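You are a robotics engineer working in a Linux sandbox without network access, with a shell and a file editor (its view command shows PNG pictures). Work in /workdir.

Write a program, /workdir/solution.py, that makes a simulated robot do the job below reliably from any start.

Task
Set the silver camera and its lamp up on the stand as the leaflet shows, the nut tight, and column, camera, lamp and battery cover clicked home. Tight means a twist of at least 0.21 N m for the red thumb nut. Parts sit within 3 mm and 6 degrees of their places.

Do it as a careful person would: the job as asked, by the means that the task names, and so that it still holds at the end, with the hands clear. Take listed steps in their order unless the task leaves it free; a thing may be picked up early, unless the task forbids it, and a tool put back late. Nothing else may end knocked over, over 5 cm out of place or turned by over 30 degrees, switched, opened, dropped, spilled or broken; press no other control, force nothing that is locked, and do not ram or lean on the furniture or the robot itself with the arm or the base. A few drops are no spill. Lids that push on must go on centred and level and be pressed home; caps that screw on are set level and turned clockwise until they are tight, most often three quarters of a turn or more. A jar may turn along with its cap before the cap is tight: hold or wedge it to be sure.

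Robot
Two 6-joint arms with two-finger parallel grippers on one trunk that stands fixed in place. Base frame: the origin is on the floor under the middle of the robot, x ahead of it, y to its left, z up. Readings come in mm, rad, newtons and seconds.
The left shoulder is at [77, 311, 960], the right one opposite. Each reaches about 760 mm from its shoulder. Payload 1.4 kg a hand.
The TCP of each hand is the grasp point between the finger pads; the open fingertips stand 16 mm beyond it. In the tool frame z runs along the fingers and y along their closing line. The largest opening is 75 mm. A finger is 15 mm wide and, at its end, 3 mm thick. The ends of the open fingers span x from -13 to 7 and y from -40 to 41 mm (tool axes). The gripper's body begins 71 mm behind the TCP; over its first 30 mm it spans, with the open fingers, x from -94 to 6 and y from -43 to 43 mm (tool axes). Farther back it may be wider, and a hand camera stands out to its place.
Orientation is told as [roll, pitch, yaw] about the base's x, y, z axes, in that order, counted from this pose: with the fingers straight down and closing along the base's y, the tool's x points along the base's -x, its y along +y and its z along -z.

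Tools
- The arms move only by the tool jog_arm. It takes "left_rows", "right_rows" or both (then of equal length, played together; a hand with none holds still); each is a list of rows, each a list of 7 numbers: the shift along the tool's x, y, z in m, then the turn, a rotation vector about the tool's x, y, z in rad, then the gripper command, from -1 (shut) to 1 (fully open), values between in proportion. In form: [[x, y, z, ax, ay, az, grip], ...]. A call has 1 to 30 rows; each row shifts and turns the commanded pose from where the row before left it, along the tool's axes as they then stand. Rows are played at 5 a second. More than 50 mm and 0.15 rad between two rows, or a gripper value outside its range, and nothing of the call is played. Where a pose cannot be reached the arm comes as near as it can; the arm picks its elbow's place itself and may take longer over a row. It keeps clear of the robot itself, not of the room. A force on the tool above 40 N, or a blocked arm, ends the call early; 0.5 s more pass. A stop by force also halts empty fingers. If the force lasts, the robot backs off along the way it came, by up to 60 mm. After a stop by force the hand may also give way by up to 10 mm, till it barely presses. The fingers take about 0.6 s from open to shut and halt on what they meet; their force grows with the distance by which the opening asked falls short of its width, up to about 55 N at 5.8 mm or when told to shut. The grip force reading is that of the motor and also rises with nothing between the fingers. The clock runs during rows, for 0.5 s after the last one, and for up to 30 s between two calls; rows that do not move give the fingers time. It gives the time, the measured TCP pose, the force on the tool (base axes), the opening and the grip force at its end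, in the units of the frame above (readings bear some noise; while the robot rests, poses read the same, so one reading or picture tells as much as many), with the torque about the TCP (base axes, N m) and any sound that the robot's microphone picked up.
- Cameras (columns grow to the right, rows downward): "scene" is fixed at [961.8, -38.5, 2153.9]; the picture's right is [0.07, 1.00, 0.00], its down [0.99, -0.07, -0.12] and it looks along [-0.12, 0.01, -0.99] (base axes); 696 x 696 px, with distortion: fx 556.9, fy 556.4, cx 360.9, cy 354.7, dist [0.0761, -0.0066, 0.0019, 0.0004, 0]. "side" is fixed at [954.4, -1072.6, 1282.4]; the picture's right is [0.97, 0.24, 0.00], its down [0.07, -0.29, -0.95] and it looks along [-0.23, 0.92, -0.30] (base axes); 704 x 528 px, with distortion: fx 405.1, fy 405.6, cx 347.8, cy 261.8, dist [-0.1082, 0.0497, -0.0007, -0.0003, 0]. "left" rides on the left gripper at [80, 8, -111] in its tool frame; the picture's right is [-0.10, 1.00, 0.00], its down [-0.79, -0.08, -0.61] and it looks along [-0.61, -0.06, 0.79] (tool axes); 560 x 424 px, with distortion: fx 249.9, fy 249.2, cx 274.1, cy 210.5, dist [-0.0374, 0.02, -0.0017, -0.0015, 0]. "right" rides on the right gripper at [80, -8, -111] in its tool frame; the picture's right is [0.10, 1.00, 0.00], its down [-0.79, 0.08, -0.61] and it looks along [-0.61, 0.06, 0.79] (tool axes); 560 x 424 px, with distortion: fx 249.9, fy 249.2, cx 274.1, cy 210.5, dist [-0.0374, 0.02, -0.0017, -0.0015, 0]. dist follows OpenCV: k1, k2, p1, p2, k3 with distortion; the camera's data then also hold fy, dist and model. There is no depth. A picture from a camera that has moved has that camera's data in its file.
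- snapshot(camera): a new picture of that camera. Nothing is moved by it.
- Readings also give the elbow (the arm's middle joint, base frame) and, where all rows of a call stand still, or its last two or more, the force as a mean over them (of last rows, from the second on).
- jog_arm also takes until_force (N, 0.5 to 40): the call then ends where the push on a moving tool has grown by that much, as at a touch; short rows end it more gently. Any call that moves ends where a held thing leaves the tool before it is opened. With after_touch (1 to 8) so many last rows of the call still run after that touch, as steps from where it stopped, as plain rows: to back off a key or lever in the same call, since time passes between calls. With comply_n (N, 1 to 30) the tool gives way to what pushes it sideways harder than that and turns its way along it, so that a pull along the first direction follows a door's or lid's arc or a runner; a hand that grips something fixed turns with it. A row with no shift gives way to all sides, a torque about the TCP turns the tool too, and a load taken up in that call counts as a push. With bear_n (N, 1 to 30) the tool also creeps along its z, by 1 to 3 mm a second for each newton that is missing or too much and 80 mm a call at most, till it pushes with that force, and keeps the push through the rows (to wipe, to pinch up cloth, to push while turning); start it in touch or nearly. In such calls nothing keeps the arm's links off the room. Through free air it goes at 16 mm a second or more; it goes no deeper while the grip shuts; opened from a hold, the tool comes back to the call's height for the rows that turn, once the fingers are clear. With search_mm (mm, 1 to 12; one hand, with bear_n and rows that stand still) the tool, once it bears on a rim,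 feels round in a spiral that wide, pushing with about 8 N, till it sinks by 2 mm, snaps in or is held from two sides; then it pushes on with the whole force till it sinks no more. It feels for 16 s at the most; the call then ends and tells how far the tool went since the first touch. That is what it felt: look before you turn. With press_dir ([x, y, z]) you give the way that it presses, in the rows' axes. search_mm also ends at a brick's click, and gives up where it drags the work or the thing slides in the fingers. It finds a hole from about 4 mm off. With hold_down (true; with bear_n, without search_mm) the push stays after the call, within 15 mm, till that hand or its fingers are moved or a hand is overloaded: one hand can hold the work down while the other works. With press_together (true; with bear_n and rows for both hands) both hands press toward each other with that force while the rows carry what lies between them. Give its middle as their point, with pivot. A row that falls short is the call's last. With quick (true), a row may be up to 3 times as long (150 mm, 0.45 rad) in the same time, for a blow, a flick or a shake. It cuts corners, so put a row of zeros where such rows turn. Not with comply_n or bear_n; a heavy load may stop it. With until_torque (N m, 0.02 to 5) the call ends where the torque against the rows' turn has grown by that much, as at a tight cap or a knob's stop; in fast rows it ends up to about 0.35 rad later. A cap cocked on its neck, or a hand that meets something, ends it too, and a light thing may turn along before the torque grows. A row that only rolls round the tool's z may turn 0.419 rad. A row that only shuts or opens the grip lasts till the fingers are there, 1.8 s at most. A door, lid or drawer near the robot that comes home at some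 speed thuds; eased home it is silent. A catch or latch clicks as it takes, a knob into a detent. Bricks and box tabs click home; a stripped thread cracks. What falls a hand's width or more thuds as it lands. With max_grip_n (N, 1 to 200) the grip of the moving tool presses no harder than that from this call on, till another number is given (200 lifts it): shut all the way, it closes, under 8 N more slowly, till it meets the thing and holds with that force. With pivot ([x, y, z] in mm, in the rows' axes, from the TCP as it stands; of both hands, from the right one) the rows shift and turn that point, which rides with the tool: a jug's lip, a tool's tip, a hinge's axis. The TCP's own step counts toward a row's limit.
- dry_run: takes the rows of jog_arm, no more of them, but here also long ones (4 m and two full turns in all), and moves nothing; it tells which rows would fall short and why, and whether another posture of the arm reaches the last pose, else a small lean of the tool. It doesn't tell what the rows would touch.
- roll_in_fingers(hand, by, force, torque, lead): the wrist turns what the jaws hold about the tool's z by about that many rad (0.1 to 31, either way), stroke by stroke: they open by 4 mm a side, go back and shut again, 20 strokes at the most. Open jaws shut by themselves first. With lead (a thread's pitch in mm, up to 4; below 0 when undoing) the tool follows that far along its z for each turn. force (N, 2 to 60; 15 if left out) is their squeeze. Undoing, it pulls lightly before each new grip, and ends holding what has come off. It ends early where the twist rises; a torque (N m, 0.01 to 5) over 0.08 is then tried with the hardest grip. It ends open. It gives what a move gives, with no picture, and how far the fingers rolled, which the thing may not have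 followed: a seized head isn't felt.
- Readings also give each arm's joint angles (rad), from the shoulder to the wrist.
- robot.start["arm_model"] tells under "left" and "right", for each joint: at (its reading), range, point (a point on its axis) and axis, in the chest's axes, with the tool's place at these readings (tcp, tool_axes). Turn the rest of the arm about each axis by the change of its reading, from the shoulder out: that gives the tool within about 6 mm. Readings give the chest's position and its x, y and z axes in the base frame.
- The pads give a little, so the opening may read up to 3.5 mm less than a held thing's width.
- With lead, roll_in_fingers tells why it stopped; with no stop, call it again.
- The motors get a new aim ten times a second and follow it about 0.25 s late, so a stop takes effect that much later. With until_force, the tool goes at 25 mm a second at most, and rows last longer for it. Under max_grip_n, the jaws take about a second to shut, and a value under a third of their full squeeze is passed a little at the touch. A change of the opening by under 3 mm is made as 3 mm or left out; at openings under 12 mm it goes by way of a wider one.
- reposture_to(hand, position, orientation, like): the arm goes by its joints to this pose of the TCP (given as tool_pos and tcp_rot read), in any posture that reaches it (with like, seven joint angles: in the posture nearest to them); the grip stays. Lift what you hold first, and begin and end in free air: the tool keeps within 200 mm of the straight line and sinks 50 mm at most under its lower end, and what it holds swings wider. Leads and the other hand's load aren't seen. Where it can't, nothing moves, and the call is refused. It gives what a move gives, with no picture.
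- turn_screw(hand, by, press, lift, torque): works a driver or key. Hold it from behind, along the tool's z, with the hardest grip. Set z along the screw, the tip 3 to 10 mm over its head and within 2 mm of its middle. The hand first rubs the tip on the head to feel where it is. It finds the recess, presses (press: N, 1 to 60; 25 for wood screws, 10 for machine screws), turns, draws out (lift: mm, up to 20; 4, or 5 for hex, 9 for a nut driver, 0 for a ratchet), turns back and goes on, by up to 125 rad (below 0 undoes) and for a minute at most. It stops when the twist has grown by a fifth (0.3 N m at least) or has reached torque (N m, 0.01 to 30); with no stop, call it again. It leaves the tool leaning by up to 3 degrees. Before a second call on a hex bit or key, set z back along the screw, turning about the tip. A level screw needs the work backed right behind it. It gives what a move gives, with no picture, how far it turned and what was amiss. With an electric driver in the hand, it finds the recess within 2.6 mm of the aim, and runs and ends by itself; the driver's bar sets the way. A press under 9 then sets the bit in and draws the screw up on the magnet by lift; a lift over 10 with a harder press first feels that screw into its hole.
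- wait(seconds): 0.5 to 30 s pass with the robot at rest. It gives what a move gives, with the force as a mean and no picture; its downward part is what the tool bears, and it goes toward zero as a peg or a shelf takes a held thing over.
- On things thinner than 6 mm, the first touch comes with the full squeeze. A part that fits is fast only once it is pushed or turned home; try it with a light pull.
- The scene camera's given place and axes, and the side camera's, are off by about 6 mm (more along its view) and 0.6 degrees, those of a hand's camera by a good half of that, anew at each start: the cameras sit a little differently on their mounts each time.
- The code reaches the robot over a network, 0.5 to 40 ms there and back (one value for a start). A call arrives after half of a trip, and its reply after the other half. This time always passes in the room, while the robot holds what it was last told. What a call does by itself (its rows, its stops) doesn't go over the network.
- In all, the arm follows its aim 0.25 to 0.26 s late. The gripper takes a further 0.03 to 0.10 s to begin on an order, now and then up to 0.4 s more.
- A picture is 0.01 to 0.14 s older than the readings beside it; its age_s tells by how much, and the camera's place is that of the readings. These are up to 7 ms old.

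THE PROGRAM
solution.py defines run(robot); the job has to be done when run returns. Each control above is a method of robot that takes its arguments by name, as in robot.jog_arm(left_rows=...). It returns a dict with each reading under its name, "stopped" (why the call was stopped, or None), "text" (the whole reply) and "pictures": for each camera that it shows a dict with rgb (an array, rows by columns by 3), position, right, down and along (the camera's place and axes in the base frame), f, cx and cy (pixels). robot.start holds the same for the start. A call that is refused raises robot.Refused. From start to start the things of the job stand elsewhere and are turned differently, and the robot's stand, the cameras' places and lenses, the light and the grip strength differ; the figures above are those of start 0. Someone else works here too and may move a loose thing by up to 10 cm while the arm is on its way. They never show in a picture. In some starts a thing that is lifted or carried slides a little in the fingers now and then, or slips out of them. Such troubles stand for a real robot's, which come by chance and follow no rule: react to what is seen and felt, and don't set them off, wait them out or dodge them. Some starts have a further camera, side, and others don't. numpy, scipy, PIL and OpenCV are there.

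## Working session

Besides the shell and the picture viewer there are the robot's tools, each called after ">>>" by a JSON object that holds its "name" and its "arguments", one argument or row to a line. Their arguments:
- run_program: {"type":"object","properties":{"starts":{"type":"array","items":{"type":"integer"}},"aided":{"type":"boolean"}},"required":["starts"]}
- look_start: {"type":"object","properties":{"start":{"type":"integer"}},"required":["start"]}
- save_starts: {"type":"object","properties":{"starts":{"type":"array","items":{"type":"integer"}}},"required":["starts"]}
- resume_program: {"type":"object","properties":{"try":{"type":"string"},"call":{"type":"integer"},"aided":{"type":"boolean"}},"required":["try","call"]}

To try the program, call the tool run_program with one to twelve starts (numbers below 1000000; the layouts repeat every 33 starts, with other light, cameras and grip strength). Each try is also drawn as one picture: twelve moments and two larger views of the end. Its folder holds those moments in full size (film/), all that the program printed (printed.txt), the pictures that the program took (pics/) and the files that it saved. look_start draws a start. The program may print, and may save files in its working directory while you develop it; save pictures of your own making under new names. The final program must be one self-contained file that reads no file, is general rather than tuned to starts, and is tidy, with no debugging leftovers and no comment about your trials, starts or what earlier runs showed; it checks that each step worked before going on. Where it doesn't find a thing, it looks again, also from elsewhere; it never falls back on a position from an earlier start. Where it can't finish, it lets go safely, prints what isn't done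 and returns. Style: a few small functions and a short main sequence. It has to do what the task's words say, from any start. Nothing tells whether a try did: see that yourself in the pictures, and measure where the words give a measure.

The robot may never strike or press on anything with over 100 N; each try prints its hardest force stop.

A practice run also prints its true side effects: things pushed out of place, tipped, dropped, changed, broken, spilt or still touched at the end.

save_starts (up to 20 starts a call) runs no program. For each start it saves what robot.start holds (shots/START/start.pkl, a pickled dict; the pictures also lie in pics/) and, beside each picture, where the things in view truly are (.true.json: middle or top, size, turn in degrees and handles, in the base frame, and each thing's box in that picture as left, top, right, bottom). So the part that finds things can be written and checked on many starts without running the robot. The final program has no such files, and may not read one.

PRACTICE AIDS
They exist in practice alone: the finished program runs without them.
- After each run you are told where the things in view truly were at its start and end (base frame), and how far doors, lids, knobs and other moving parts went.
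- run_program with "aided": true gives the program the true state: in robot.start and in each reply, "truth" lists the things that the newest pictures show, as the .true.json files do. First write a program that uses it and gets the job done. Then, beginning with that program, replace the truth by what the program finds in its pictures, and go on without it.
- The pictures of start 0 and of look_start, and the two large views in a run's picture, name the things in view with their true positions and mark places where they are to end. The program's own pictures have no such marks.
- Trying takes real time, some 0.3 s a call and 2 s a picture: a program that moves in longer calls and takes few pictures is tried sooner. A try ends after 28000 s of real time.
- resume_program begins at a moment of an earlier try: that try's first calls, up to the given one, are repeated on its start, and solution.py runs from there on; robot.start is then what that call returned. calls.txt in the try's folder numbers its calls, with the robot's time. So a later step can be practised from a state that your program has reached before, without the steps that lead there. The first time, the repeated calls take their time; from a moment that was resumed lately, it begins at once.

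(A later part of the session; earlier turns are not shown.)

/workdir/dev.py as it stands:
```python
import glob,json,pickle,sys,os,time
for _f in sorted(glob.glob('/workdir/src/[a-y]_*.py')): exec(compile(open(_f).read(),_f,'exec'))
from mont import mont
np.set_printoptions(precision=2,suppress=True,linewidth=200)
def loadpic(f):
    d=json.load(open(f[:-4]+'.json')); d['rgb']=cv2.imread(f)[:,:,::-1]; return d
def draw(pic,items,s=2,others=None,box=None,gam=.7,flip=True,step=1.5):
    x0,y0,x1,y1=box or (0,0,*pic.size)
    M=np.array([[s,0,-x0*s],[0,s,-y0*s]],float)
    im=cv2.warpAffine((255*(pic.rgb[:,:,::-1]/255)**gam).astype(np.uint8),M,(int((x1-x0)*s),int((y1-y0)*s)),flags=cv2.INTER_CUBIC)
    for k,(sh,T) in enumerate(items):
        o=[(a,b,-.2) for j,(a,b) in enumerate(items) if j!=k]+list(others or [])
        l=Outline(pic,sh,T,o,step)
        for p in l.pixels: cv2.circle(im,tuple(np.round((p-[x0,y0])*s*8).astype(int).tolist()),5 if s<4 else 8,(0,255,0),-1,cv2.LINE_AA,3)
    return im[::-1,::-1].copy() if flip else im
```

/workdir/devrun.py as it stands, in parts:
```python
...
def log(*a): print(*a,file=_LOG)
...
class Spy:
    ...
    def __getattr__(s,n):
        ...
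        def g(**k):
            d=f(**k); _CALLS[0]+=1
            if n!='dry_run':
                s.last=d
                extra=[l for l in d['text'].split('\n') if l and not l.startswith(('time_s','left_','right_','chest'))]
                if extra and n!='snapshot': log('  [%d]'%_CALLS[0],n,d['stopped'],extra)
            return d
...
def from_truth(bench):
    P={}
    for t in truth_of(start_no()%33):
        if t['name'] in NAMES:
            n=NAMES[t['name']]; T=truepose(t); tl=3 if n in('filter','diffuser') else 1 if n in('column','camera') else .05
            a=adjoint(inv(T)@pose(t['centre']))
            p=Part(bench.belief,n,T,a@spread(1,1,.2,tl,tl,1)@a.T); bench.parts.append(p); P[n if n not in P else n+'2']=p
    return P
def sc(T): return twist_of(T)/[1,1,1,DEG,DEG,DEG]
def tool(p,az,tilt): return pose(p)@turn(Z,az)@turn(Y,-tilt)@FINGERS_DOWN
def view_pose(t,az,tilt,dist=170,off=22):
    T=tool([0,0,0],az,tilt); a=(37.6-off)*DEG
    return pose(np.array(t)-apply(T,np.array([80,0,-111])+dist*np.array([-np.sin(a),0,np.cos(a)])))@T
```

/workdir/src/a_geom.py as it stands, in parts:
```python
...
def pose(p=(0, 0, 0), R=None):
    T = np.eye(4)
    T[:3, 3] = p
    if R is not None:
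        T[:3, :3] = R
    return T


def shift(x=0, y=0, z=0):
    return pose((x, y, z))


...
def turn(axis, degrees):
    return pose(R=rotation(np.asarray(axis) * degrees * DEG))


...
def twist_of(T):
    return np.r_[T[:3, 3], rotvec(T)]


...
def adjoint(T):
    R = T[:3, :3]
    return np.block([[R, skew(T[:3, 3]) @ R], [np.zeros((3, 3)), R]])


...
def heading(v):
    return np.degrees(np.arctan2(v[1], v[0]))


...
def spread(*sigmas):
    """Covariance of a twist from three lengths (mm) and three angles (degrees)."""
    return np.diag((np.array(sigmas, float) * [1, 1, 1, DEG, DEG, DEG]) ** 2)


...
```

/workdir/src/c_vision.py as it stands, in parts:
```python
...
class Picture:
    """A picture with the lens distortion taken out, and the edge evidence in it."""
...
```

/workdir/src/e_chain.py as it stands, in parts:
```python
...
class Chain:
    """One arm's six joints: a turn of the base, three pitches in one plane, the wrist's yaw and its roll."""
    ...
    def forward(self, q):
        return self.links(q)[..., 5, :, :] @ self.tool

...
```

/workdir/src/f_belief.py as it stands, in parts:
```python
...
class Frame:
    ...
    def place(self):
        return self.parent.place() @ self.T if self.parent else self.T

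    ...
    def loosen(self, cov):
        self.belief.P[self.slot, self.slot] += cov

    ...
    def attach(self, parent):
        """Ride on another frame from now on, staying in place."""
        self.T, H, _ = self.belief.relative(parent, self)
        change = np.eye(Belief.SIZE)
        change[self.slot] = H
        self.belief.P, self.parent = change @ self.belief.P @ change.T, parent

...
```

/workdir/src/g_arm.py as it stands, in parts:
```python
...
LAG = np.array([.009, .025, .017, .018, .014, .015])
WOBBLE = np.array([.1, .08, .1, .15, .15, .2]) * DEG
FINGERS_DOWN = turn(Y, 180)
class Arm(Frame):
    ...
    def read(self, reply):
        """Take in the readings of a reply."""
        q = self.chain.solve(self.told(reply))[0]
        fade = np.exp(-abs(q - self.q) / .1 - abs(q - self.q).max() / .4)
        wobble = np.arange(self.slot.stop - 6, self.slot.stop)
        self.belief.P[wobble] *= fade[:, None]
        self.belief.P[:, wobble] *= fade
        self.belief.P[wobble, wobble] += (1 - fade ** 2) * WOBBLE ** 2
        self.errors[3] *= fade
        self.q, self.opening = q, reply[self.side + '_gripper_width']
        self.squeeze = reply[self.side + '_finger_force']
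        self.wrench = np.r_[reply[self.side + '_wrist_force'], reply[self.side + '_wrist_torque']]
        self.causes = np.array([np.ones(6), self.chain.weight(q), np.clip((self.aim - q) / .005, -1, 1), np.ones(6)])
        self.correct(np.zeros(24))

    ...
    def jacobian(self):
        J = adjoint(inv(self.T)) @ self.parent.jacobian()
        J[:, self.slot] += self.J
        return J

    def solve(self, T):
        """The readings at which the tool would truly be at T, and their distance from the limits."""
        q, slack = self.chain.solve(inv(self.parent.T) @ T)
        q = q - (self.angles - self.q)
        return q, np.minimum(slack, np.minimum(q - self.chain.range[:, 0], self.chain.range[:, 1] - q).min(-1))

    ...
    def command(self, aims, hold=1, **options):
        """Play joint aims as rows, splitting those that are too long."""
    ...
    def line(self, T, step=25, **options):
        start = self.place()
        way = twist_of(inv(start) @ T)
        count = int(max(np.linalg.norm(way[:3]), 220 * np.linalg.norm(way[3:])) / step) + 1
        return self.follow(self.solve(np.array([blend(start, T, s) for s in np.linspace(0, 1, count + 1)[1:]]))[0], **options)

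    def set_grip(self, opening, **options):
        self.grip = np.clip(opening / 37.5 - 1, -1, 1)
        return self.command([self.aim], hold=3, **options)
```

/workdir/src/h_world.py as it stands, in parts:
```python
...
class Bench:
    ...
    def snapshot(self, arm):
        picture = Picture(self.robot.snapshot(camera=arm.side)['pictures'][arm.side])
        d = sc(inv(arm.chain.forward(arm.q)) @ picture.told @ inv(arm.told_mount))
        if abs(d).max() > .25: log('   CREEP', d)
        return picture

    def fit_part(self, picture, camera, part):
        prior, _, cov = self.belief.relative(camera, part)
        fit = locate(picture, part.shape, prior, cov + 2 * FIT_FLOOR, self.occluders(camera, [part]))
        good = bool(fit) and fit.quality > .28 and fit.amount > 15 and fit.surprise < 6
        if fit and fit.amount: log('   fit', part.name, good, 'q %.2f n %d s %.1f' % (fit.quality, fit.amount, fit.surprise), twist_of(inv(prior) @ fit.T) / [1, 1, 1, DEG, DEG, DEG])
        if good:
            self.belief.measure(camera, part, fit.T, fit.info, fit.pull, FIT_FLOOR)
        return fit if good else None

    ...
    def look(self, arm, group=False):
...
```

>>> {"name": "run_program", "arguments": {
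  "starts": [3]
}}

```text
start 3: the program ran to its end; ended at 121 s after 153 calls; force stops 0; side effects: none; picture: runs/012_start3/film.png
truly, at the start (base frame, mm): photo stand foot middle [473.0, -109.0, 782.0], turned -75.0 degrees; camera bracket middle [349.0, -84.0, 782.0], turned -93.0 degrees; green battery middle [287.0, -112.0, 785.0], turned 62.0 degrees; green battery middle [521.0, -266.0, 785.0], turned -113.0 degrees; amber filter middle [348.0, -289.0, 807.0], turned -85.0 degrees; white diffuser middle [358.0, -379.0, 816.0], turned -85.0 degrees; square column middle [428.0, -268.0, 831.0], turned -85.0 degrees; red thumb nut middle [298.0, 138.0, 768.0], turned 57.0 degrees; silver camera middle [520.0, 62.0, 790.0], turned -90.0 degrees; black photo lamp middle [418.0, 98.0, 784.0], turned 52.0 degrees; blue battery cover middle [320.0, 231.0, 766.0], turned -85.0 degrees; bracket rest middle [349.0, -84.0, 767.0], turned -93.0 degrees; camera parts holder middle [387.0, -331.0, 771.0], turned -85.0 degrees; glass cake dome middle [720.0, -230.0, 862.0], turned 0.0 degrees; blue washing bowl middle [490.0, -580.0, 801.0], turned 0.0 degrees
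truly, at the end (base frame, mm): photo stand foot middle [473.0, -109.0, 782.0], turned -75.0 degrees; camera bracket middle [349.0, -84.0, 782.0], turned -93.0 degrees; green battery middle [287.0, -112.0, 785.0], turned 62.0 degrees; green battery middle [521.0, -266.0, 785.0], turned -113.0 degrees; amber filter middle [348.0, -289.0, 807.0], turned -85.0 degrees; white diffuser middle [358.0, -378.0, 816.0], turned -85.0 degrees; square column middle [427.0, -268.0, 831.0], turned -86.0 degrees; red thumb nut middle [298.0, 138.0, 768.0], turned 57.0 degrees; silver camera middle [520.0, 62.0, 790.0], turned -90.0 degrees; black photo lamp middle [418.0, 98.0, 784.0], turned 52.0 degrees; blue battery cover middle [320.0, 231.0, 766.0], turned -85.0 degrees; bracket rest middle [349.0, -84.0, 767.0], turned -93.0 degrees; camera parts holder middle [387.0, -331.0, 771.0], turned -85.0 degrees; glass cake dome middle [720.0, -230.0, 862.0], turned 0.0 degrees; photo stand leaflet middle [558.0, 382.0, 893.0], turned -49.0 degrees; side plate middle [710.0, 90.0, 789.0], turned -25.0 degrees
```

```bash
cd /workdir; cat $(ls -d runs/* | tail -1)/log.txt | cut -c1-220
```

```text
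az 4.999999999999998
  [1] jog_arm None ["left joints allow a turn about the tool's z of: [2.094, -2.269]"]
  [2] jog_arm None ["right joints allow a turn about the tool's z of: [1.92, -2.269]"]
 lead [-11.52  -4.36  10.51 -15.07  10.06 -16.08] tau [ 0.31 -0.43 -0.86 -0.39 -0.25  0.11] F [ 1.1   1.5   2.1   0.05  0.03 -0.03]
  [3] jog_arm None ["right joints allow a turn about the tool's z of: [2.094, -2.094]"]
 lead [-10.15  12.79  12.41 -17.03 -16.38 -19.04] tau [ 0.51 -0.39 -0.59 -0.21 -0.26  0.13] F [ 0.7   1.8   1.3  -0.01  0.06 -0.06]
   CREEP [-0.28  0.01  0.17 -0.07 -0.03 -0.04]
   group foot q 0.53 n 1491 s 1.4 [ 2.73 10.16  9.14  2.64 -2.09  1.38]
   fit foot True q 0.73 n 259 s 0.8 [ 0.11 -0.58 -0.26 -0.32  0.04  0.13]
   fit bracket True q 0.72 n 290 s 0.9 [-0.11 -0.23 -0.56  0.06  0.07  0.4 ]
   fit camera True q 0.50 n 246 s 1.7 [-0.49  1.05  0.56 -0.71  0.19  0.18]
   fit diffuser True q 0.71 n 194 s 0.9 [-0.3  -1.56  0.04 -2.28  0.08 -0.3 ]
   fit holder True q 0.59 n 214 s 1.0 [ 0.57  0.98 -0.1  -0.03  0.   -0.37]
   fit column True q 0.62 n 138 s 0.5 [-0.33 -0.37  0.05  0.07  0.03 -0.02]
   fit filter True q 0.65 n 134 s 0.7 [ 0.14  0.81  0.05  1.62  0.18 -0.23]
  pic o001 call 4
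  [5] jog_arm None ["right joints allow a turn about the tool's z of: [2.269, -1.92]"]
 lead [  4.33  21.03 -24.3   18.58 -12.46 -13.61] tau [ 0.04  0.61  1.6   1.07 -0.01  0.05] F [-4.1  -1.7  -1.    0.01 -0.04 -0.03]
   CREEP [0.11 0.34 0.54 0.02 0.06 0.05]
   group foot q 0.59 n 1046 s 1.4 [-1.54  2.49  2.05  0.34  0.16  0.16]
   fit foot True q 0.62 n 360 s 1.0 [-0.47  0.34  0.45 -0.08  0.04  0.13]
   fit lamp True q 0.52 n 241 s 0.5 [-0.33 -0.03  0.37 -0.03  0.35 -0.03]
   fit bracket True q 0.68 n 208 s 1.0 [-0.12  0.4  -0.2   0.01  0.02  0.03]
   fit camera True q 0.54 n 165 s 0.4 [-0.1  -0.06  0.04 -0.18  0.04  0.  ]
   fit battery True q 0.77 n 71 s 1.2 [ 0.02 -1.14 -0.31 -0.02  0.03 -0.05]
  pic o002 call 6
  [7] jog_arm None ["right joints allow a turn about the tool's z of: [2.094, -2.094]"]
 lead [ -4.59 -16.44  13.55 -17.79   3.86  17.83] tau [ 0.27 -0.61 -1.47 -0.81 -0.13  0.01] F [3.   1.   1.8  0.   0.06 0.02]
   CREEP [-0.53  0.13  0.56 -0.04  0.05  0.03]
   fit foot True q 0.70 n 293 s 0.9 [ 0.92  1.29  0.85  0.09 -0.11 -0.09]
   fit camera True q 0.49 n 248 s 0.5 [ 0.   -0.11  0.11 -0.17  0.05  0.05]
   fit holder True q 0.67 n 228 s 0.5 [ 0.11  0.08 -0.03 -0.   -0.06  0.04]
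   fit column True q 0.59 n 152 s 0.3 [-0.02 -0.2   0.06 -0.01  0.01 -0.03]
   fit bracket True q 0.78 n 30 s 0.6 [ 0.01 -0.14 -0.05  0.    0.01 -0.03]
   fit diffuser True q 0.78 n 31 s 0.5 [-0.03  0.08  0.   -0.04 -0.06 -0.  ]
  pic o003 call 8
[[-0.57  0.91  0.23  1.29 -0.9   1.36]
 [ 0.   -0.01 -0.16 -0.33 -0.39  0.  ]
 [-0.2  -0.07 -0.05 -0.05 -0.08 -0.05]
 [ 0.02  0.01  0.03  0.04 -0.02  0.  ]]
  [9] jog_arm None ["right joints allow a turn about the tool's z of: [2.094, -2.094]"]
 lead [  8.16  19.06 -16.57  11.78   5.46 -14.64] tau [-0.5   0.57  1.85  1.24  0.17 -0.02] F [-4.3  -2.9  -1.8   0.05 -0.03 -0.01]
  [10] jog_arm None ["right joints allow a turn about the tool's z of: [2.094, -2.094]"]
  [11] jog_arm None ["right joints allow a turn about the tool's z of: [2.094, -2.094]"]
  [12] jog_arm None ["right joints allow a turn about the tool's z of: [2.094, -2.094]"]
  [13] jog_arm None ["right joints allow a turn about the tool's z of: [2.094, -2.094]"]
  [14] jog_arm None ["right joints allow a turn about the tool's z of: [2.094, -2.094]"]
  [15] jog_arm None ["right joints allow a turn about the tool's z of: [2.094, -2.094]"]
  [16] jog_arm None ["right joints allow a turn about the tool's z of: [2.094, -2.094]"]
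  [17] jog_arm None ["right joints allow a turn about the tool's z of: [2.094, -2.094]"]
  [18] jog_arm None ["right joints allow a turn about the tool's z of: [2.094, -2.094]"]
  [19] jog_arm None ["right joints allow a turn about the tool's z of: [2.094, -2.094]"]
  [20] jog_arm None ["right joints allow a turn about the tool's z of: [2.094, -2.094]"]
  [21] jog_arm None ["right joints allow a turn about the tool's z of: [2.094, -2.094]"]
 lead [  8.9   15.41 -10.89   7.94   5.34 -10.06] tau [-0.06  0.33  0.83  0.51 -0.02  0.02] F [-1.8  -0.9  -1.    0.06 -0.01  0.01]
0 1 [[ 5.67  6.9   8.24  9.2   6.54  7.23  8.46  8.34  8.17  9.4   7.4   8.9 ]
 [-0.27 -0.    0.16  0.7   4.86  5.67  5.94  7.56  9.23  9.5  13.   13.  ]]
  [22] jog_arm None ["right joints allow a turn about the tool's z of: [2.094, -2.094]"]
  [23] jog_arm None ["right joints allow a turn about the tool's z of: [2.094, -2.094]"]
  [24] jog_arm None ["right joints allow a turn about the tool's z of: [2.094, -2.094]"]
  [25] jog_arm None ["right joints allow a turn about the tool's z of: [2.094, -2.094]"]
  [26] jog_arm None ["right joints allow a turn about the tool's z of: [2.094, -2.094]"]
  [27] jog_arm None ["right joints allow a turn about the tool's z of: [2.094, -2.094]"]
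  [28] jog_arm None ["right joints allow a turn about the tool's z of: [2.094, -2.094]"]
  [29] jog_arm None ["right joints allow a turn about the tool's z of: [2.094, -2.094]"]
  [30] jog_arm None ["right joints allow a turn about the tool's z of: [2.094, -2.094]"]
  [31] jog_arm None ["right joints allow a turn about the tool's z of: [2.094, -2.094]"]
  [32] jog_arm None ["right joints allow a turn about the tool's z of: [2.094, -2.094]"]
  [33] jog_arm None ["right joints allow a turn about the tool's z of: [2.094, -2.094]"]
 lead [-11.64  15.13 -11.44   8.82   4.16  -9.1 ] tau [-0.24  0.18  0.78  0.56  0.08  0.02] F [-2.   -1.3  -0.6   0.03  0.   -0.03]
0 -1 [[ -3.18  -2.63  -4.13  -4.12  -5.78  -7.66  -8.78  -9.9  -10.75 -12.14 -10.79 -11.64]
 [ -2.22  -4.27  -4.27  -5.78  -5.62  -5.24  -5.62  -6.    -6.65  -6.76  -9.61 -10.26]]
  [34] jog_arm None ["right joints allow a turn about the tool's z of: [2.094, -2.094]"]
  [35] jog_arm None ["right joints allow a turn about the tool's z of: [2.094, -2.094]"]
  [36] jog_arm None ["right joints allow a turn about the tool's z of: [2.094, -2.094]"]
  [37] jog_arm None ["right joints allow a turn about the tool's z of: [2.094, -2.094]"]
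  [38] jog_arm None ["right joints allow a turn about the tool's z of: [2.094, -2.094]"]
  [39] jog_arm None ["right joints allow a turn about the tool's z of: [2.094, -2.094]"]
  [40] jog_arm None ["right joints allow a turn about the tool's z of: [2.094, -2.094]"]
  [41] jog_arm None ["right joints allow a turn about the tool's z of: [2.094, -2.094]"]
  [42] jog_arm None ["right joints allow a turn about the tool's z of: [2.094, -2.094]"]
  [43] jog_arm None ["right joints allow a turn about the tool's z of: [2.094, -2.094]"]
  [44] jog_arm None ["right joints allow a turn about the tool's z of: [2.094, -2.094]"]
  [45] jog_arm None ["right joints allow a turn about the tool's z of: [2.094, -2.094]"]
 lead [ -6.71  22.92 -10.49   8.5    6.18  -7.44] tau [-0.18 -0.16  0.47  0.46  0.08  0.05] F [-2.1  -1.1   0.3   0.02  0.   -0.06]
1 1 [[15.14 17.43 19.46 20.49 21.73 24.09 12.28 14.78 16.88 19.17 21.76 22.92]
 [-0.14  0.07  0.54  2.01  3.27  3.41 17.72 17.72 18.12 18.33 18.24 19.58]]
  [46] jog_arm None ["right joints allow a turn about the tool's z of: [2.094, -2.094]"]
  [47] jog_arm None ["right joints allow a turn about the tool's z of: [2.094, -2.094]"]
  [48] jog_arm None ["right joints allow a turn about the tool's z of: [2.094, -2.094]"]
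  [49] jog_arm None ["right joints allow a turn about the tool's z of: [2.094, -2.094]"]
  [50] jog_arm None ["right joints allow a turn about the tool's z of: [2.094, -2.094]"]
  [51] jog_arm None ["right joints allow a turn about the tool's z of: [2.094, -2.094]"]
  [52] jog_arm None ["right joints allow a turn about the tool's z of: [2.094, -2.094]"]
  [53] jog_arm None ["right joints allow a turn about the tool's z of: [2.094, -2.094]"]
  [54] jog_arm None ["right joints allow a turn about the tool's z of: [2.094, -2.094]"]
  [55] jog_arm None ["right joints allow a turn about the tool's z of: [2.094, -2.094]"]
  [56] jog_arm None ["right joints allow a turn about the tool's z of: [2.094, -2.094]"]
  [57] jog_arm None ["right joints allow a turn about the tool's z of: [2.094, -2.094]"]
 lead [ -5.5  -30.74  -4.83   1.06   4.8   -8.15] tau [-0.08  0.92  0.71  0.12 -0.01  0.01] F [ 0.6   0.   -2.4   0.05 -0.03  0.01]
1 -1 [[-15.   -17.37 -18.57 -21.37 -24.18 -24.95 -28.   -28.98 -25.78 -26.23 -29.03 -30.74]
 [  0.    -0.13  -1.43  -1.13  -0.82  -2.55  -2.    -3.52  -9.22 -11.27 -10.97 -11.76]]
  [58] jog_arm None ["right joints allow a turn about the tool's z of: [2.094, -2.094]"]
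  [59] jog_arm None ["right joints allow a turn about the tool's z of: [2.094, -2.094]"]
  [60] jog_arm None ["right joints allow a turn about the tool's z of: [2.094, -2.094]"]
  [61] jog_arm None ["right joints allow a turn about the tool's z of: [2.094, -2.094]"]
  [62] jog_arm None ["right joints allow a turn about the tool's z of: [2.094, -2.094]"]
  [63] jog_arm None ["right joints allow a turn about the tool's z of: [2.094, -2.094]"]
  [64] jog_arm None ["right joints allow a turn about the tool's z of: [2.094, -2.094]"]
  [65] jog_arm None ["right joints allow a turn about the tool's z of: [2.094, -2.094]"]
  [66] jog_arm None ["right joints allow a turn about the tool's z of: [2.094, -2.094]"]
  [67] jog_arm None ["right joints allow a turn about the tool's z of: [2.094, -2.094]"]
  [68] jog_arm None ["right joints allow a turn about the tool's z of: [2.094, -2.094]"]
  [69] jog_arm None ["right joints allow a turn about the tool's z of: [2.094, -2.094]"]
 lead [ -5.03 -23.15  18.24   1.97   3.09  -7.79] tau [ 0.44  0.05 -0.87 -0.79 -0.21  0.06] F [ 2.9   2.2  -0.1   0.05 -0.04  0.01]
2 1 [[ 8.29  9.98 11.57 12.18 13.34 14.3  15.86 16.97 18.13 17.34 17.01 18.24]
 [ 1.91  1.72  1.63  2.52  2.86  3.4   3.34  3.73  4.07  6.36  8.19  8.46]]
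  [70] jog_arm None ["right joints allow a turn about the tool's z of: [2.094, -2.094]"]
  [71] jog_arm None ["right joints allow a turn about the tool's z of: [2.094, -2.094]"]
  [72] jog_arm None ["right joints allow a turn about the tool's z of: [2.094, -2.094]"]
  [73] jog_arm None ["right joints allow a turn about the tool's z of: [2.094, -2.094]"]
  [74] jog_arm None ["right joints allow a turn about the tool's z of: [2.094, -2.094]"]
  [75] jog_arm None ["right joints allow a turn about the tool's z of: [2.094, -2.094]"]
  [76] jog_arm None ["right joints allow a turn about the tool's z of: [2.094, -2.094]"]
  [77] jog_arm None ["right joints allow a turn about the tool's z of: [2.094, -2.094]"]
  [78] jog_arm None ["right joints allow a turn about the tool's z of: [2.094, -2.094]"]
  [79] jog_arm None ["right joints allow a turn about the tool's z of: [2.094, -2.094]"]
  [80] jog_arm None ["right joints allow a turn about the tool's z of: [2.094, -2.094]"]
  [81] jog_arm None ["right joints allow a turn about the tool's z of: [2.094, -2.094]"]
 lead [ -3.37 -21.25 -17.33   1.67   4.    -8.16] tau [ 0.04  0.74  0.4  -0.02 -0.04  0.03] F [ 1.    0.5  -1.8   0.02  0.   -0.01]
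2 -1 [[-10.17 -10.55 -12.46 -12.87 -13.87 -13.96 -18.44 -19.21 -19.63 -17.4  -16.18 -17.33]
 [ -0.03  -1.15  -0.74  -1.83  -2.33  -3.74  -0.76  -1.49  -2.57  -6.3   -9.02  -9.37]]
  [82] jog_arm None ["right joints allow a turn about the tool's z of: [2.094, -2.094]"]
  [83] jog_arm None ["right joints allow a turn about the tool's z of: [2.094, -2.094]"]
  [84] jog_arm None ["right joints allow a turn about the tool's z of: [2.094, -2.094]"]
  [85] jog_arm None ["right joints allow a turn about the tool's z of: [2.094, -2.094]"]
  [86] jog_arm None ["right joints allow a turn about the tool's z of: [2.094, -2.094]"]
  [87] jog_arm None ["right joints allow a turn about the tool's z of: [2.094, -2.094]"]
  [88] jog_arm None ["right joints allow a turn about the tool's z of: [2.094, -2.094]"]
  [89] jog_arm None ["right joints allow a turn about the tool's z of: [2.094, -2.094]"]
  [90] jog_arm None ["right joints allow a turn about the tool's z of: [2.094, -2.094]"]
  [91] jog_arm None ["right joints allow a turn about the tool's z of: [2.094, -2.094]"]
  [92] jog_arm None ["right joints allow a turn about the tool's z of: [2.094, -2.094]"]
  [93] jog_arm None ["right joints allow a turn about the tool's z of: [2.094, -2.094]"]
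 lead [ -3.27 -19.69 -15.62  17.11   4.13  -6.36] tau [ 0.23  0.88  0.73  0.14 -0.13  0.04] F [ 0.1   0.6  -2.4   0.06 -0.06  0.01]
3 1 [[10.   15.23 17.75 19.43 15.07 17.32 19.43 17.2  14.33 16.03 21.24 17.11]
 [ 0.8  -1.93 -1.95 -1.13  5.73  5.98  6.37 11.1  16.47 17.27 14.56 21.19]]
  [94] jog_arm None ["right joints allow a turn about the tool's z of: [2.094, -2.094]"]
  [95] jog_arm None ["right joints allow a turn about the tool's z of: [2.094, -2.094]"]
  [96] jog_arm None ["right joints allow a turn about the tool's z of: [2.094, -2.094]"]
  [97] jog_arm None ["right joints allow a turn about the tool's z of: [2.094, -2.094]"]
  [98] jog_arm None ["right joints allow a turn about the tool's z of: [2.094, -2.094]"]
  [99] jog_arm None ["right joints allow a turn about the tool's z of: [2.094, -2.094]"]
  [100] jog_arm None ["right joints allow a turn about the tool's z of: [2.094, -2.094]"]
  [101] jog_arm None ["right joints allow a turn about the tool's z of: [2.094, -2.094]"]
  [102] jog_arm None ["right joints allow a turn about the tool's z of: [2.094, -2.094]"]
  [103] jog_arm None ["right joints allow a turn about the tool's z of: [2.094, -2.094]"]
  [104] jog_arm None ["right joints allow a turn about the tool's z of: [2.094, -2.094]"]
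  [105] jog_arm None ["right joints allow a turn about the tool's z of: [2.094, -2.094]"]
 lead [ -2.53 -18.2  -11.89 -17.57   3.65  -7.6 ] tau [ 0.21  0.66  0.79  0.39 -0.09  0.05] F [-0.8   0.3  -1.5  -0.02  0.07 -0.03]
3 -1 [[-11.69 -11.45 -14.85 -19.35 -19.61 -11.69 -12.4  -15.68 -15.04 -15.72 -18.64 -17.57]
 [  0.89  -1.85  -0.95   1.05  -1.19 -11.61 -13.4  -12.62 -15.76 -17.58 -17.16 -20.73]]
  [106] jog_arm None ["right joints allow a turn about the tool's z of: [2.094, -2.094]"]
  [107] jog_arm None ["right joints allow a turn about the tool's z of: [2.094, -2.094]"]
  [108] jog_arm None ["right joints allow a turn about the tool's z of: [2.094, -2.094]"]
  [109] jog_arm None ["right joints allow a turn about the tool's z of: [2.094, -2.094]"]
  [110] jog_arm None ["right joints allow a turn about the tool's z of: [2.094, -2.094]"]
  [111] jog_arm None ["right joints allow a turn about the tool's z of: [2.094, -2.094]"]
  [112] jog_arm None ["right joints allow a turn about the tool's z of: [2.094, -2.094]"]
  [113] jog_arm None ["right joints allow a turn about the tool's z of: [2.094, -2.094]"]
  [114] jog_arm None ["right joints allow a turn about the tool's z of: [2.094, -2.094]"]
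  [115] jog_arm None ["right joints allow a turn about the tool's z of: [2.094, -2.094]"]
  [116] jog_arm None ["right joints allow a turn about the tool's z of: [2.094, -2.094]"]
  [117] jog_arm None ["right joints allow a turn about the tool's z of: [2.094, -2.094]"]
 lead [ -2.54 -17.63  -9.16 -14.56   9.97  -7.65] tau [ 0.3   0.32  0.24  0.07 -0.16  0.04] F [ 0.    0.7  -0.7   0.03  0.05  0.02]
4 1 [[ 6.01  8.94 11.54 11.51 15.78 11.01 13.69 16.86 11.51 14.26 14.16  9.97]
 [ 2.39  1.96  1.86  4.39  2.62  9.89  9.71  9.04 16.89 16.64 19.24 25.93]]
  [118] jog_arm None ["right joints allow a turn about the tool's z of: [2.094, -2.094]"]
  [119] jog_arm None ["right joints allow a turn about the tool's z of: [2.094, -2.094]"]
  [120] jog_arm None ["right joints allow a turn about the tool's z of: [2.094, -2.094]"]
  [121] jog_arm None ["right joints allow a turn about the tool's z of: [2.094, -2.094]"]
  [122] jog_arm None ["right joints allow a turn about the tool's z of: [2.094, -2.094]"]
  [123] jog_arm None ["right joints allow a turn about the tool's z of: [2.094, -2.094]"]
  [124] jog_arm None ["right joints allow a turn about the tool's z of: [2.094, -2.094]"]
  [125] jog_arm None ["right joints allow a turn about the tool's z of: [2.094, -2.094]"]
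  [126] jog_arm None ["right joints allow a turn about the tool's z of: [2.094, -2.094]"]
  [127] jog_arm None ["right joints allow a turn about the tool's z of: [2.094, -2.094]"]
  [128] jog_arm None ["right joints allow a turn about the tool's z of: [2.094, -2.094]"]
  [129] jog_arm None ["right joints allow a turn about the tool's z of: [2.094, -2.094]"]
 lead [ -1.99 -17.25  -6.53 -12.78 -10.15  -5.81] tau [ 0.17  0.47  0.41  0.16 -0.06  0.09] F [-0.1   0.6  -1.   -0.01  0.06 -0.08]
4 -1 [[ -5.2   -7.81 -10.31 -12.68 -15.51 -11.31 -11.22 -14.8  -11.92 -13.42 -16.1  -10.15]
 [ -3.2   -3.09  -3.09  -3.22  -2.89  -9.59 -12.18 -11.1  -16.48 -17.48 -17.3  -25.75]]
  [130] jog_arm None ["right joints allow a turn about the tool's z of: [2.094, -2.094]"]
  [131] jog_arm None ["right joints allow a turn about the tool's z of: [2.094, -2.094]"]
  [132] jog_arm None ["right joints allow a turn about the tool's z of: [2.094, -2.094]"]
  [133] jog_arm None ["right joints allow a turn about the tool's z of: [2.094, -2.094]"]
  [134] jog_arm None ["right joints allow a turn about the tool's z of: [2.094, -2.094]"]
  [135] jog_arm None ["right joints allow a turn about the tool's z of: [2.094, -2.094]"]
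  [136] jog_arm None ["right joints allow a turn about the tool's z of: [2.094, -2.094]"]
  [137] jog_arm None ["right joints allow a turn about the tool's z of: [2.094, -2.094]"]
  [138] jog_arm None ["right joints allow a turn about the tool's z of: [2.094, -2.094]"]
  [139] jog_arm None ["right joints allow a turn about the tool's z of: [2.094, -2.094]"]
  [140] jog_arm None ["right joints allow a turn about the tool's z of: [2.094, -2.094]"]
  [141] jog_arm None ["right joints allow a turn about the tool's z of: [2.094, -2.094]"]
 lead [ -1.51 -14.8   -6.5   -7.    -7.48  18.19] tau [ 0.01  0.19  0.01 -0.07  0.04 -0.06] F [ 0.6   0.2  -0.4  -0.07 -0.02  0.02]
5 1 [[ 5.9   9.14 11.72 10.76 11.07 14.25 16.75 15.28 16.91 16.64 17.47 18.19]
 [ 3.1   2.36  2.28  5.74  7.93  7.25  7.25 11.22 12.09 14.86 16.53 18.31]]
  [142] jog_arm None ["right joints allow a turn about the tool's z of: [2.094, -2.094]"]
  [143] jog_arm None ["right joints allow a turn about the tool's z of: [2.094, -2.094]"]
  [144] jog_arm None ["right joints allow a turn about the tool's z of: [2.094, -2.094]"]
  [145] jog_arm None ["right joints allow a turn about the tool's z of: [2.094, -2.094]"]
  [146] jog_arm None ["right joints allow a turn about the tool's z of: [2.094, -2.094]"]
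  [147] jog_arm None ["right joints allow a turn about the tool's z of: [2.094, -2.094]"]
  [148] jog_arm None ["right joints allow a turn about the tool's z of: [2.094, -2.094]"]
  [149] jog_arm None ["right joints allow a turn about the tool's z of: [2.094, -2.094]"]
  [150] jog_arm None ["right joints allow a turn about the tool's z of: [2.094, -2.094]"]
  [151] jog_arm None ["right joints allow a turn about the tool's z of: [2.094, -2.094]"]
  [152] jog_arm None ["right joints allow a turn about the tool's z of: [2.094, -2.094]"]
  [153] jog_arm None ["right joints allow a turn about the tool's z of: [2.094, -2.094]"]
 lead [ -2.64 -13.9   -5.38  -6.33  -8.44 -18.8 ] tau [-0.23  0.42  0.28  0.07  0.07  0.01] F [ 0.6  -0.3  -0.9   0.01  0.05 -0.02]
5 -1 [[ -6.6   -9.1  -11.55 -14.05 -11.12 -12.07 -15.77 -13.92 -15.62 -17.05 -16.3  -18.8 ]
 [ -2.4   -2.4   -2.45  -2.45  -7.88  -9.43  -8.23 -12.58 -13.38 -14.45 -17.7  -17.7 ]]
K [-20.21 -10.46 -62.58  23.96  -0.55  -3.38]
```

```bash
cd /workdir; python3 - <<'EOF'
s=open('devrun.py').read()
s=s.replace("not l.startswith(('time_s','left_','right_','chest'))","not l.startswith(('time_s','left_','right_','chest','left joints allow','right joints allow'))")
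open('devrun.py','w').write(s)
s=open('src/h_world.py').read()
s=s.replace("""        d = sc(inv(arm.chain.forward(arm.q)) @ picture.told @ inv(arm.told_mount))
        if abs(d).max() > .25: log('   CREEP', d)
""","""        d = sc(inv(arm.chain.forward(arm.q)) @ picture.told @ inv(arm.told_mount))
        if abs(d).max() > .3: log('   CREEP', d)
        arm.moved(picture.told @ inv(arm.told_mount))
""")
s=s.replace("if fit and fit.amount: log('   fit'","if fit and fit.amount and (not good or fit.surprise > 2 or part.parent): log('   fit'")
open('src/h_world.py','w').write(s)
s=open('src/g_arm.py').read()
s=s.replace('''        """Take in the readings of a reply."""
        q = self.chain.solve(self.told(reply))[0]
''','''        self.opening, self.squeeze = reply[self.side + '_gripper_width'], reply[self.side + '_finger_force']
        self.wrench = np.r_[reply[self.side + '_wrist_force'], reply[self.side + '_wrist_torque']]
        self.moved(self.told(reply))

    def moved(self, told):
        """Take in a new reading of the tool's pose; the wobble is forgotten as the joints turn."""
        q = self.chain.solve(told)[0]
''')
s=s.replace('''        self.q, self.opening = q, reply[self.side + '_gripper_width']
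        self.squeeze = reply[self.side + '_finger_force']
        self.wrench = np.r_[reply[self.side + '_wrist_force'], reply[self.side + '_wrist_torque']]
''','''        self.q = q
''')
s+='''
    def settle(self, goal, at=np.eye(4), tolerance=(.7, .7, 1.5, 1.5, 1.5, 1), tries=8):
        """Bring the frame `at` of the tool onto the goal, using the stickiest joints least."""
        scale = 1 / (np.array(tolerance) * [1, 1, 1, DEG, DEG, DEG])
        boost = np.zeros(6)
        for k in range(tries + 1):
            error = twist_of(inv(self.place() @ at) @ goal) * scale
            log('     settle', error / scale / [1, 1, 1, DEG, DEG, DEG], (self.aim - self.q) * 1000)
            if abs(error).max() < 1 or k == tries:
                return abs(error).max() < 1
            J = adjoint(inv(at)) @ self.chain.jacobian(self.angles) * scale[:, None]
            best = None
            for moving in itertools.product((0, 1), repeat=6):
                Jm = J * moving
                step = np.linalg.solve(Jm.T @ Jm + np.eye(6) * 300, Jm.T @ error)
                cost = ((error - Jm @ step) ** 2).sum() + ((Jm * JUMP) ** 2).sum()
                if any(moving) and (best is None or cost < best[0]):
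                    best = cost, step
            step, before = best[1], self.q
            self.command([self.q + step + (LAG + boost) * np.sign(step), ], hold=1)
            log('        step', step * 1000, 'got', (self.q - before) * 1000)
            boost = np.where((abs(self.q - before) < .4 * abs(step)), boost + .002, 0)

    def resync(self):
        told = self.chain.forward(self.q)
        reply = self.robot.reposture_to(hand=self.side, position=list(map(float, told[:3, 3])), orientation=list(map(float, Rotation.from_matrix((told @ FINGERS_DOWN)[:3, :3]).as_euler('xyz'))))
        self.aim = self.q
        self.read(reply)
'''
s=s.replace("WOBBLE = np","JUMP = np.array([.0015, .004, .0015, .003, .003, .002])\nWOBBLE = np",1)
open('src/g_arm.py','w').write(s)
EOF
cat > solution.py <<'EOF'
exec(open('/workdir/devrun.py').read())
def run(robot):
    robot=Spy(robot); B=Bench(robot); P=from_truth(B); R=B.right; L=B.left
    col=P['column']; foot=P['foot']
    az=heading(col.place()[:3,1])
    L.line(tool([300,300,1000],0,20))
    R.line(tool([330,-250,1020],0,20))
    R.line(view_pose(foot.place()[:3,3]+[0,0,40],30,25,230),hold=2); B.look(R,True)
    g=tool([0,0,95],90,32)
    R.line(col.place()@g@shift(z=-55),hold=2); B.look(R,True)
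    R.set_grip(45)
    R.line(col.place()@g,step=12); R.settle(col.place()@g,tolerance=(2,1,2,2,2,2)); B.look(R)
    R.set_grip(0); log('held',R.opening,R.squeeze,sc(inv(g)@inv(col.place())@R.place()))
    col.attach(R); col.loosen(spread(1,1,1,2,1,2)); B.look(R)
    def at(): return inv(R.place())@col.place()
    def rel(): log('REL',sc(inv(foot.place())@col.place()),'F',R.wrench,'t',robot.last['time_s'])
    R.line(shift(z=25)@R.place(),step=5); R.line(shift(z=45)@R.place(),hold=2); B.look(R)
    R.line(foot.place()@shift(z=70)@inv(at()),hold=2); B.look(R); rel()
    R.line(foot.place()@shift(z=52)@inv(at()),step=6); R.settle(foot.place()@shift(z=50),at()); B.look(R); rel()
    R.settle(foot.place()@shift(z=48),at()); B.look(R); rel()
    d=list(map(float,R.chain.forward(R.q)[:3,:3].T@(R.chain.forward(R.q)[:3,:3]@R.place()[:3,:3].T@-Z)))
    d=list(map(float,R.place()[:3,:3].T@-Z))
    r=robot.jog_arm(right_rows=[[0]*6+[-1]]*3,bear_n=20,search_mm=4,press_dir=d); R.read(r); rel()
    B.look(R); rel()
    R.resync(); rel()
    R.set_grip(45); col.attach(None); col.loosen(spread(1,1,1,1,1,1))
    R.line(R.place()@shift(z=-50),step=10,hold=2); B.look(R); rel()
EOF
```

```text
(no output)
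```

>>> {"name": "run_program", "arguments": {
  "starts": [3]
}}

```text
start 3: the program crashed; ended at 27 s after 17 calls; force stops 0; side effects: ps column is still touched; picture: runs/013_start3/film.png
truly, at the start (base frame, mm): photo stand foot middle [473.0, -109.0, 782.0], turned -75.0 degrees; camera bracket middle [349.0, -84.0, 782.0], turned -93.0 degrees; green battery middle [287.0, -112.0, 785.0], turned 62.0 degrees; green battery middle [521.0, -266.0, 785.0], turned -113.0 degrees; amber filter middle [348.0, -289.0, 807.0], turned -85.0 degrees; white diffuser middle [358.0, -379.0, 816.0], turned -85.0 degrees; square column middle [428.0, -268.0, 831.0], turned -85.0 degrees; red thumb nut middle [298.0, 138.0, 768.0], turned 57.0 degrees; silver camera middle [520.0, 62.0, 790.0], turned -90.0 degrees; black photo lamp middle [418.0, 98.0, 784.0], turned 52.0 degrees; blue battery cover middle [320.0, 231.0, 766.0], turned -85.0 degrees; bracket rest middle [349.0, -84.0, 767.0], turned -93.0 degrees; camera parts holder middle [387.0, -331.0, 771.0], turned -85.0 degrees; glass cake dome middle [720.0, -230.0, 862.0], turned 0.0 degrees; blue washing bowl middle [490.0, -580.0, 801.0], turned 0.0 degrees
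truly, at the end (base frame, mm): photo stand foot middle [473.0, -109.0, 782.0], turned -75.0 degrees; camera bracket middle [349.0, -84.0, 782.0], turned -93.0 degrees; green battery middle [287.0, -112.0, 785.0], turned 62.0 degrees; green battery middle [521.0, -266.0, 785.0], turned -113.0 degrees; amber filter middle [348.0, -290.0, 807.0], turned -86.0 degrees; white diffuser middle [358.0, -379.0, 816.0], turned -86.0 degrees; square column middle [469.0, -111.0, 889.0], turned -76.0 degrees; red thumb nut middle [298.0, 138.0, 768.0], turned 57.0 degrees; silver camera middle [520.0, 62.0, 790.0], turned -90.0 degrees; black photo lamp middle [418.0, 98.0, 784.0], turned 52.0 degrees; blue battery cover middle [320.0, 231.0, 766.0], turned -85.0 degrees; bracket rest middle [349.0, -84.0, 767.0], turned -93.0 degrees; camera parts holder middle [388.0, -332.0, 771.0], turned -86.0 degrees; glass cake dome middle [720.0, -230.0, 862.0], turned 0.0 degrees; photo stand leaflet middle [558.0, 382.0, 893.0], turned -49.0 degrees; side plate middle [710.0, 90.0, 789.0], turned -25.0 degrees
Traceback (most recent call last):
  File "solution.py", line 18, in run
    R.line(foot.place()@shift(z=70)@inv(at()),hold=2); B.look(R); rel()
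                                                                  ~~~^^
  File "solution.py", line 16, in rel
    def rel(): log('REL',sc(inv(foot.place())@col.place()),'F',R.wrench,'t',robot.last['time_s'])
                                                                            ~~~~~~~~~~^^^^^^^^^^
KeyError: 'time_s'
```

```bash
cd /workdir; cat $(ls -d runs/* | tail -1)/log.txt | cut -c1-420 | head -120
```

```text
   group foot q 0.57 n 1050 s 1.3 [-2.85 15.27 13.23  3.2  -0.86  1.4 ]
  pic o001 call 4
   CREEP [-0.44  0.16  0.54 -0.06  0.1   0.03]
   group foot q 0.54 n 1233 s 2.3 [ 3.19 -1.31 -1.07  0.08 -0.41 -0.17]
   fit holder True q 0.61 n 238 s 2.7 [1.38 0.98 0.07 0.03 0.05 0.11]
   fit filter True q 0.69 n 73 s 2.4 [ 0.38 -1.19 -0.15  1.91 -0.43  0.44]
  pic o002 call 6
     settle [-3.98  0.71 -1.74 -0.25 -0.7   0.08] [ -8.9   15.61 -17.85 -19.24   9.86 -13.39]
        step [  0.     0.   -13.55   9.43   0.    10.95] got [  2.13   0.63 -15.05  14.91  -1.79  14.45]
     settle [-0.4   0.11 -0.59 -0.22 -0.64 -0.7 ] [ -2.13  -0.63 -15.5   12.53   1.79  11.5 ]
   CREEP [ 0.07  0.27  0.41 -0.04 -0.   -0.02]
  pic o003 call 10
held 21.3 56.2 [-1.25 -1.43  0.29  0.12  0.56  0.95]
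   CREEP [ 0.06  0.35  0.37 -0.04  0.03 -0.02]
   fit column True q 0.70 n 171 s 0.9 [ 0.76 -0.02 -0.53  0.31 -0.   -0.01]
  pic o004 call 12
   CREEP [-0.03  0.22  0.33 -0.03  0.16 -0.01]
   fit column True q 0.69 n 204 s 1.7 [-0.03  1.43  0.28  1.09  0.03 -0.04]
  pic o005 call 15
   CREEP [-0.2   0.16  0.62 -0.06  0.01 -0.01]
   fit column True q 0.70 n 204 s 0.4 [ 0.    0.12  0.05  0.04 -0.01 -0.01]
  pic o006 call 17
```

```bash
cd /workdir; export OPENBLAS_NUM_THREADS=1; python3 - <<'EOF'
from dev import *
for side in ('left','right'):
  A=[];Bq=[]
  for s in range(40):
    st=pickle.load(open(f'shots/{s}/start.pkl','rb')); c=Chain(st,side); d=st['pictures'][side]
    told=pose(d['position'], Rotation.from_matrix(np.c_[d['right'], d['down'], d['along']]).as_matrix())
    A.append(twist_of(inv(c.tool)@told))
    T=pose(st[side + '_tool_pos'], Rotation.from_euler('xyz', st[side + '_tcp_rot']).as_matrix()) @ FINGERS_DOWN
    Bq.append(np.r_[twist_of(inv(c.tool)@T)*[1,1,1,1e3,1e3,1e3],(np.array(st[side+'_joint angles'])[c.USED]-c.rest)*1e3])
  print(np.mean(A,0)*[1,1,1,1e3,1e3,1e3],np.std(A,0)*[1,1,1,1e3,1e3,1e3]); print(np.mean(Bq,0),np.std(Bq,0))
EOF
```

```text
[  80.5     7.85 -110.3  -496.21 -547.36 1601.68] [0.37 0.29 0.3  0.93 0.99 0.83]
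[ 0.03 -0.09  0.02 -0.24 -0.09 -0.11 -0.03 -0.01 -0.02 -0.01  0.27 -0.08] [0.13 0.13 0.15 0.62 0.66 0.53 0.51 0.43 0.53 0.51 0.63 0.57]
[  80.53   -8.16 -111.69 -533.36 -483.76 1415.49] [0.59 0.71 0.24 0.94 0.99 0.75]
[ 0.02 -0.03  0.04 -0.03  0.12 -0.01  0.04 -0.09  0.19 -0.05  0.11 -0.07] [0.14 0.13 0.13 0.68 0.52 0.66 0.53 0.66 0.64 0.55 0.6  0.51]
```

```bash
cd /workdir; python3 - <<'EOF'
import re
s=open('src/h_world.py').read()
a=s.index("        picture = Picture(self.robot.snapshot"); b=s.index("    def fit_part")
s=s[:a]+"        return Picture(self.robot.snapshot(camera=arm.side)['pictures'][arm.side])\n\n"+s[b:]
s=re.sub(r" +arm.told_mount = .*\n","",s)
open('src/h_world.py','w').write(s)
s=open('devrun.py').read()
s=s.replace("if n!='dry_run':","if n not in('dry_run','snapshot'):")
open('devrun.py','w').write(s)
EOF
```

```text
(no output)
```

>>> {"name": "run_program", "arguments": {
  "starts": [3]
}}

```text
start 3: the program ran to its end; ended at 65 s after 39 calls; force stops 0; side effects: none; picture: runs/014_start3/film.png
truly, at the start (base frame, mm): photo stand foot middle [473.0, -109.0, 782.0], turned -75.0 degrees; camera bracket middle [349.0, -84.0, 782.0], turned -93.0 degrees; green battery middle [287.0, -112.0, 785.0], turned 62.0 degrees; green battery middle [521.0, -266.0, 785.0], turned -113.0 degrees; amber filter middle [348.0, -289.0, 807.0], turned -85.0 degrees; white diffuser middle [358.0, -379.0, 816.0], turned -85.0 degrees; square column middle [428.0, -268.0, 831.0], turned -85.0 degrees; red thumb nut middle [298.0, 138.0, 768.0], turned 57.0 degrees; silver camera middle [520.0, 62.0, 790.0], turned -90.0 degrees; black photo lamp middle [418.0, 98.0, 784.0], turned 52.0 degrees; blue battery cover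 middle [320.0, 231.0, 766.0], turned -85.0 degrees; bracket rest middle [349.0, -84.0, 767.0], turned -93.0 degrees; camera parts holder middle [387.0, -331.0, 771.0], turned -85.0 degrees; glass cake dome middle [720.0, -230.0, 862.0], turned 0.0 degrees; blue washing bowl middle [490.0, -580.0, 801.0], turned 0.0 degrees
truly, at the end (base frame, mm): photo stand foot middle [473.0, -109.0, 782.0], turned -75.0 degrees; camera bracket middle [349.0, -84.0, 782.0], turned -93.0 degrees; green battery middle [287.0, -112.0, 785.0], turned 62.0 degrees; green battery middle [521.0, -266.0, 785.0], turned -113.0 degrees; amber filter middle [349.0, -290.0, 807.0], turned -86.0 degrees; white diffuser middle [358.0, -380.0, 816.0], turned -86.0 degrees; square column middle [484.0, -105.0, 870.0], turned -75.0 degrees; red thumb nut middle [298.0, 138.0, 768.0], turned 57.0 degrees; silver camera middle [520.0, 62.0, 790.0], turned -90.0 degrees; black photo lamp middle [418.0, 98.0, 784.0], turned 52.0 degrees; blue battery cover middle [320.0, 231.0, 766.0], turned -85.0 degrees; bracket rest middle [349.0, -84.0, 767.0], turned -93.0 degrees; camera parts holder middle [388.0, -332.0, 771.0], turned -86.0 degrees; glass cake dome middle [720.0, -230.0, 862.0], turned 0.0 degrees; photo stand leaflet middle [558.0, 382.0, 893.0], turned -49.0 degrees; side plate middle [710.0, 90.0, 789.0], turned -25.0 degrees
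```

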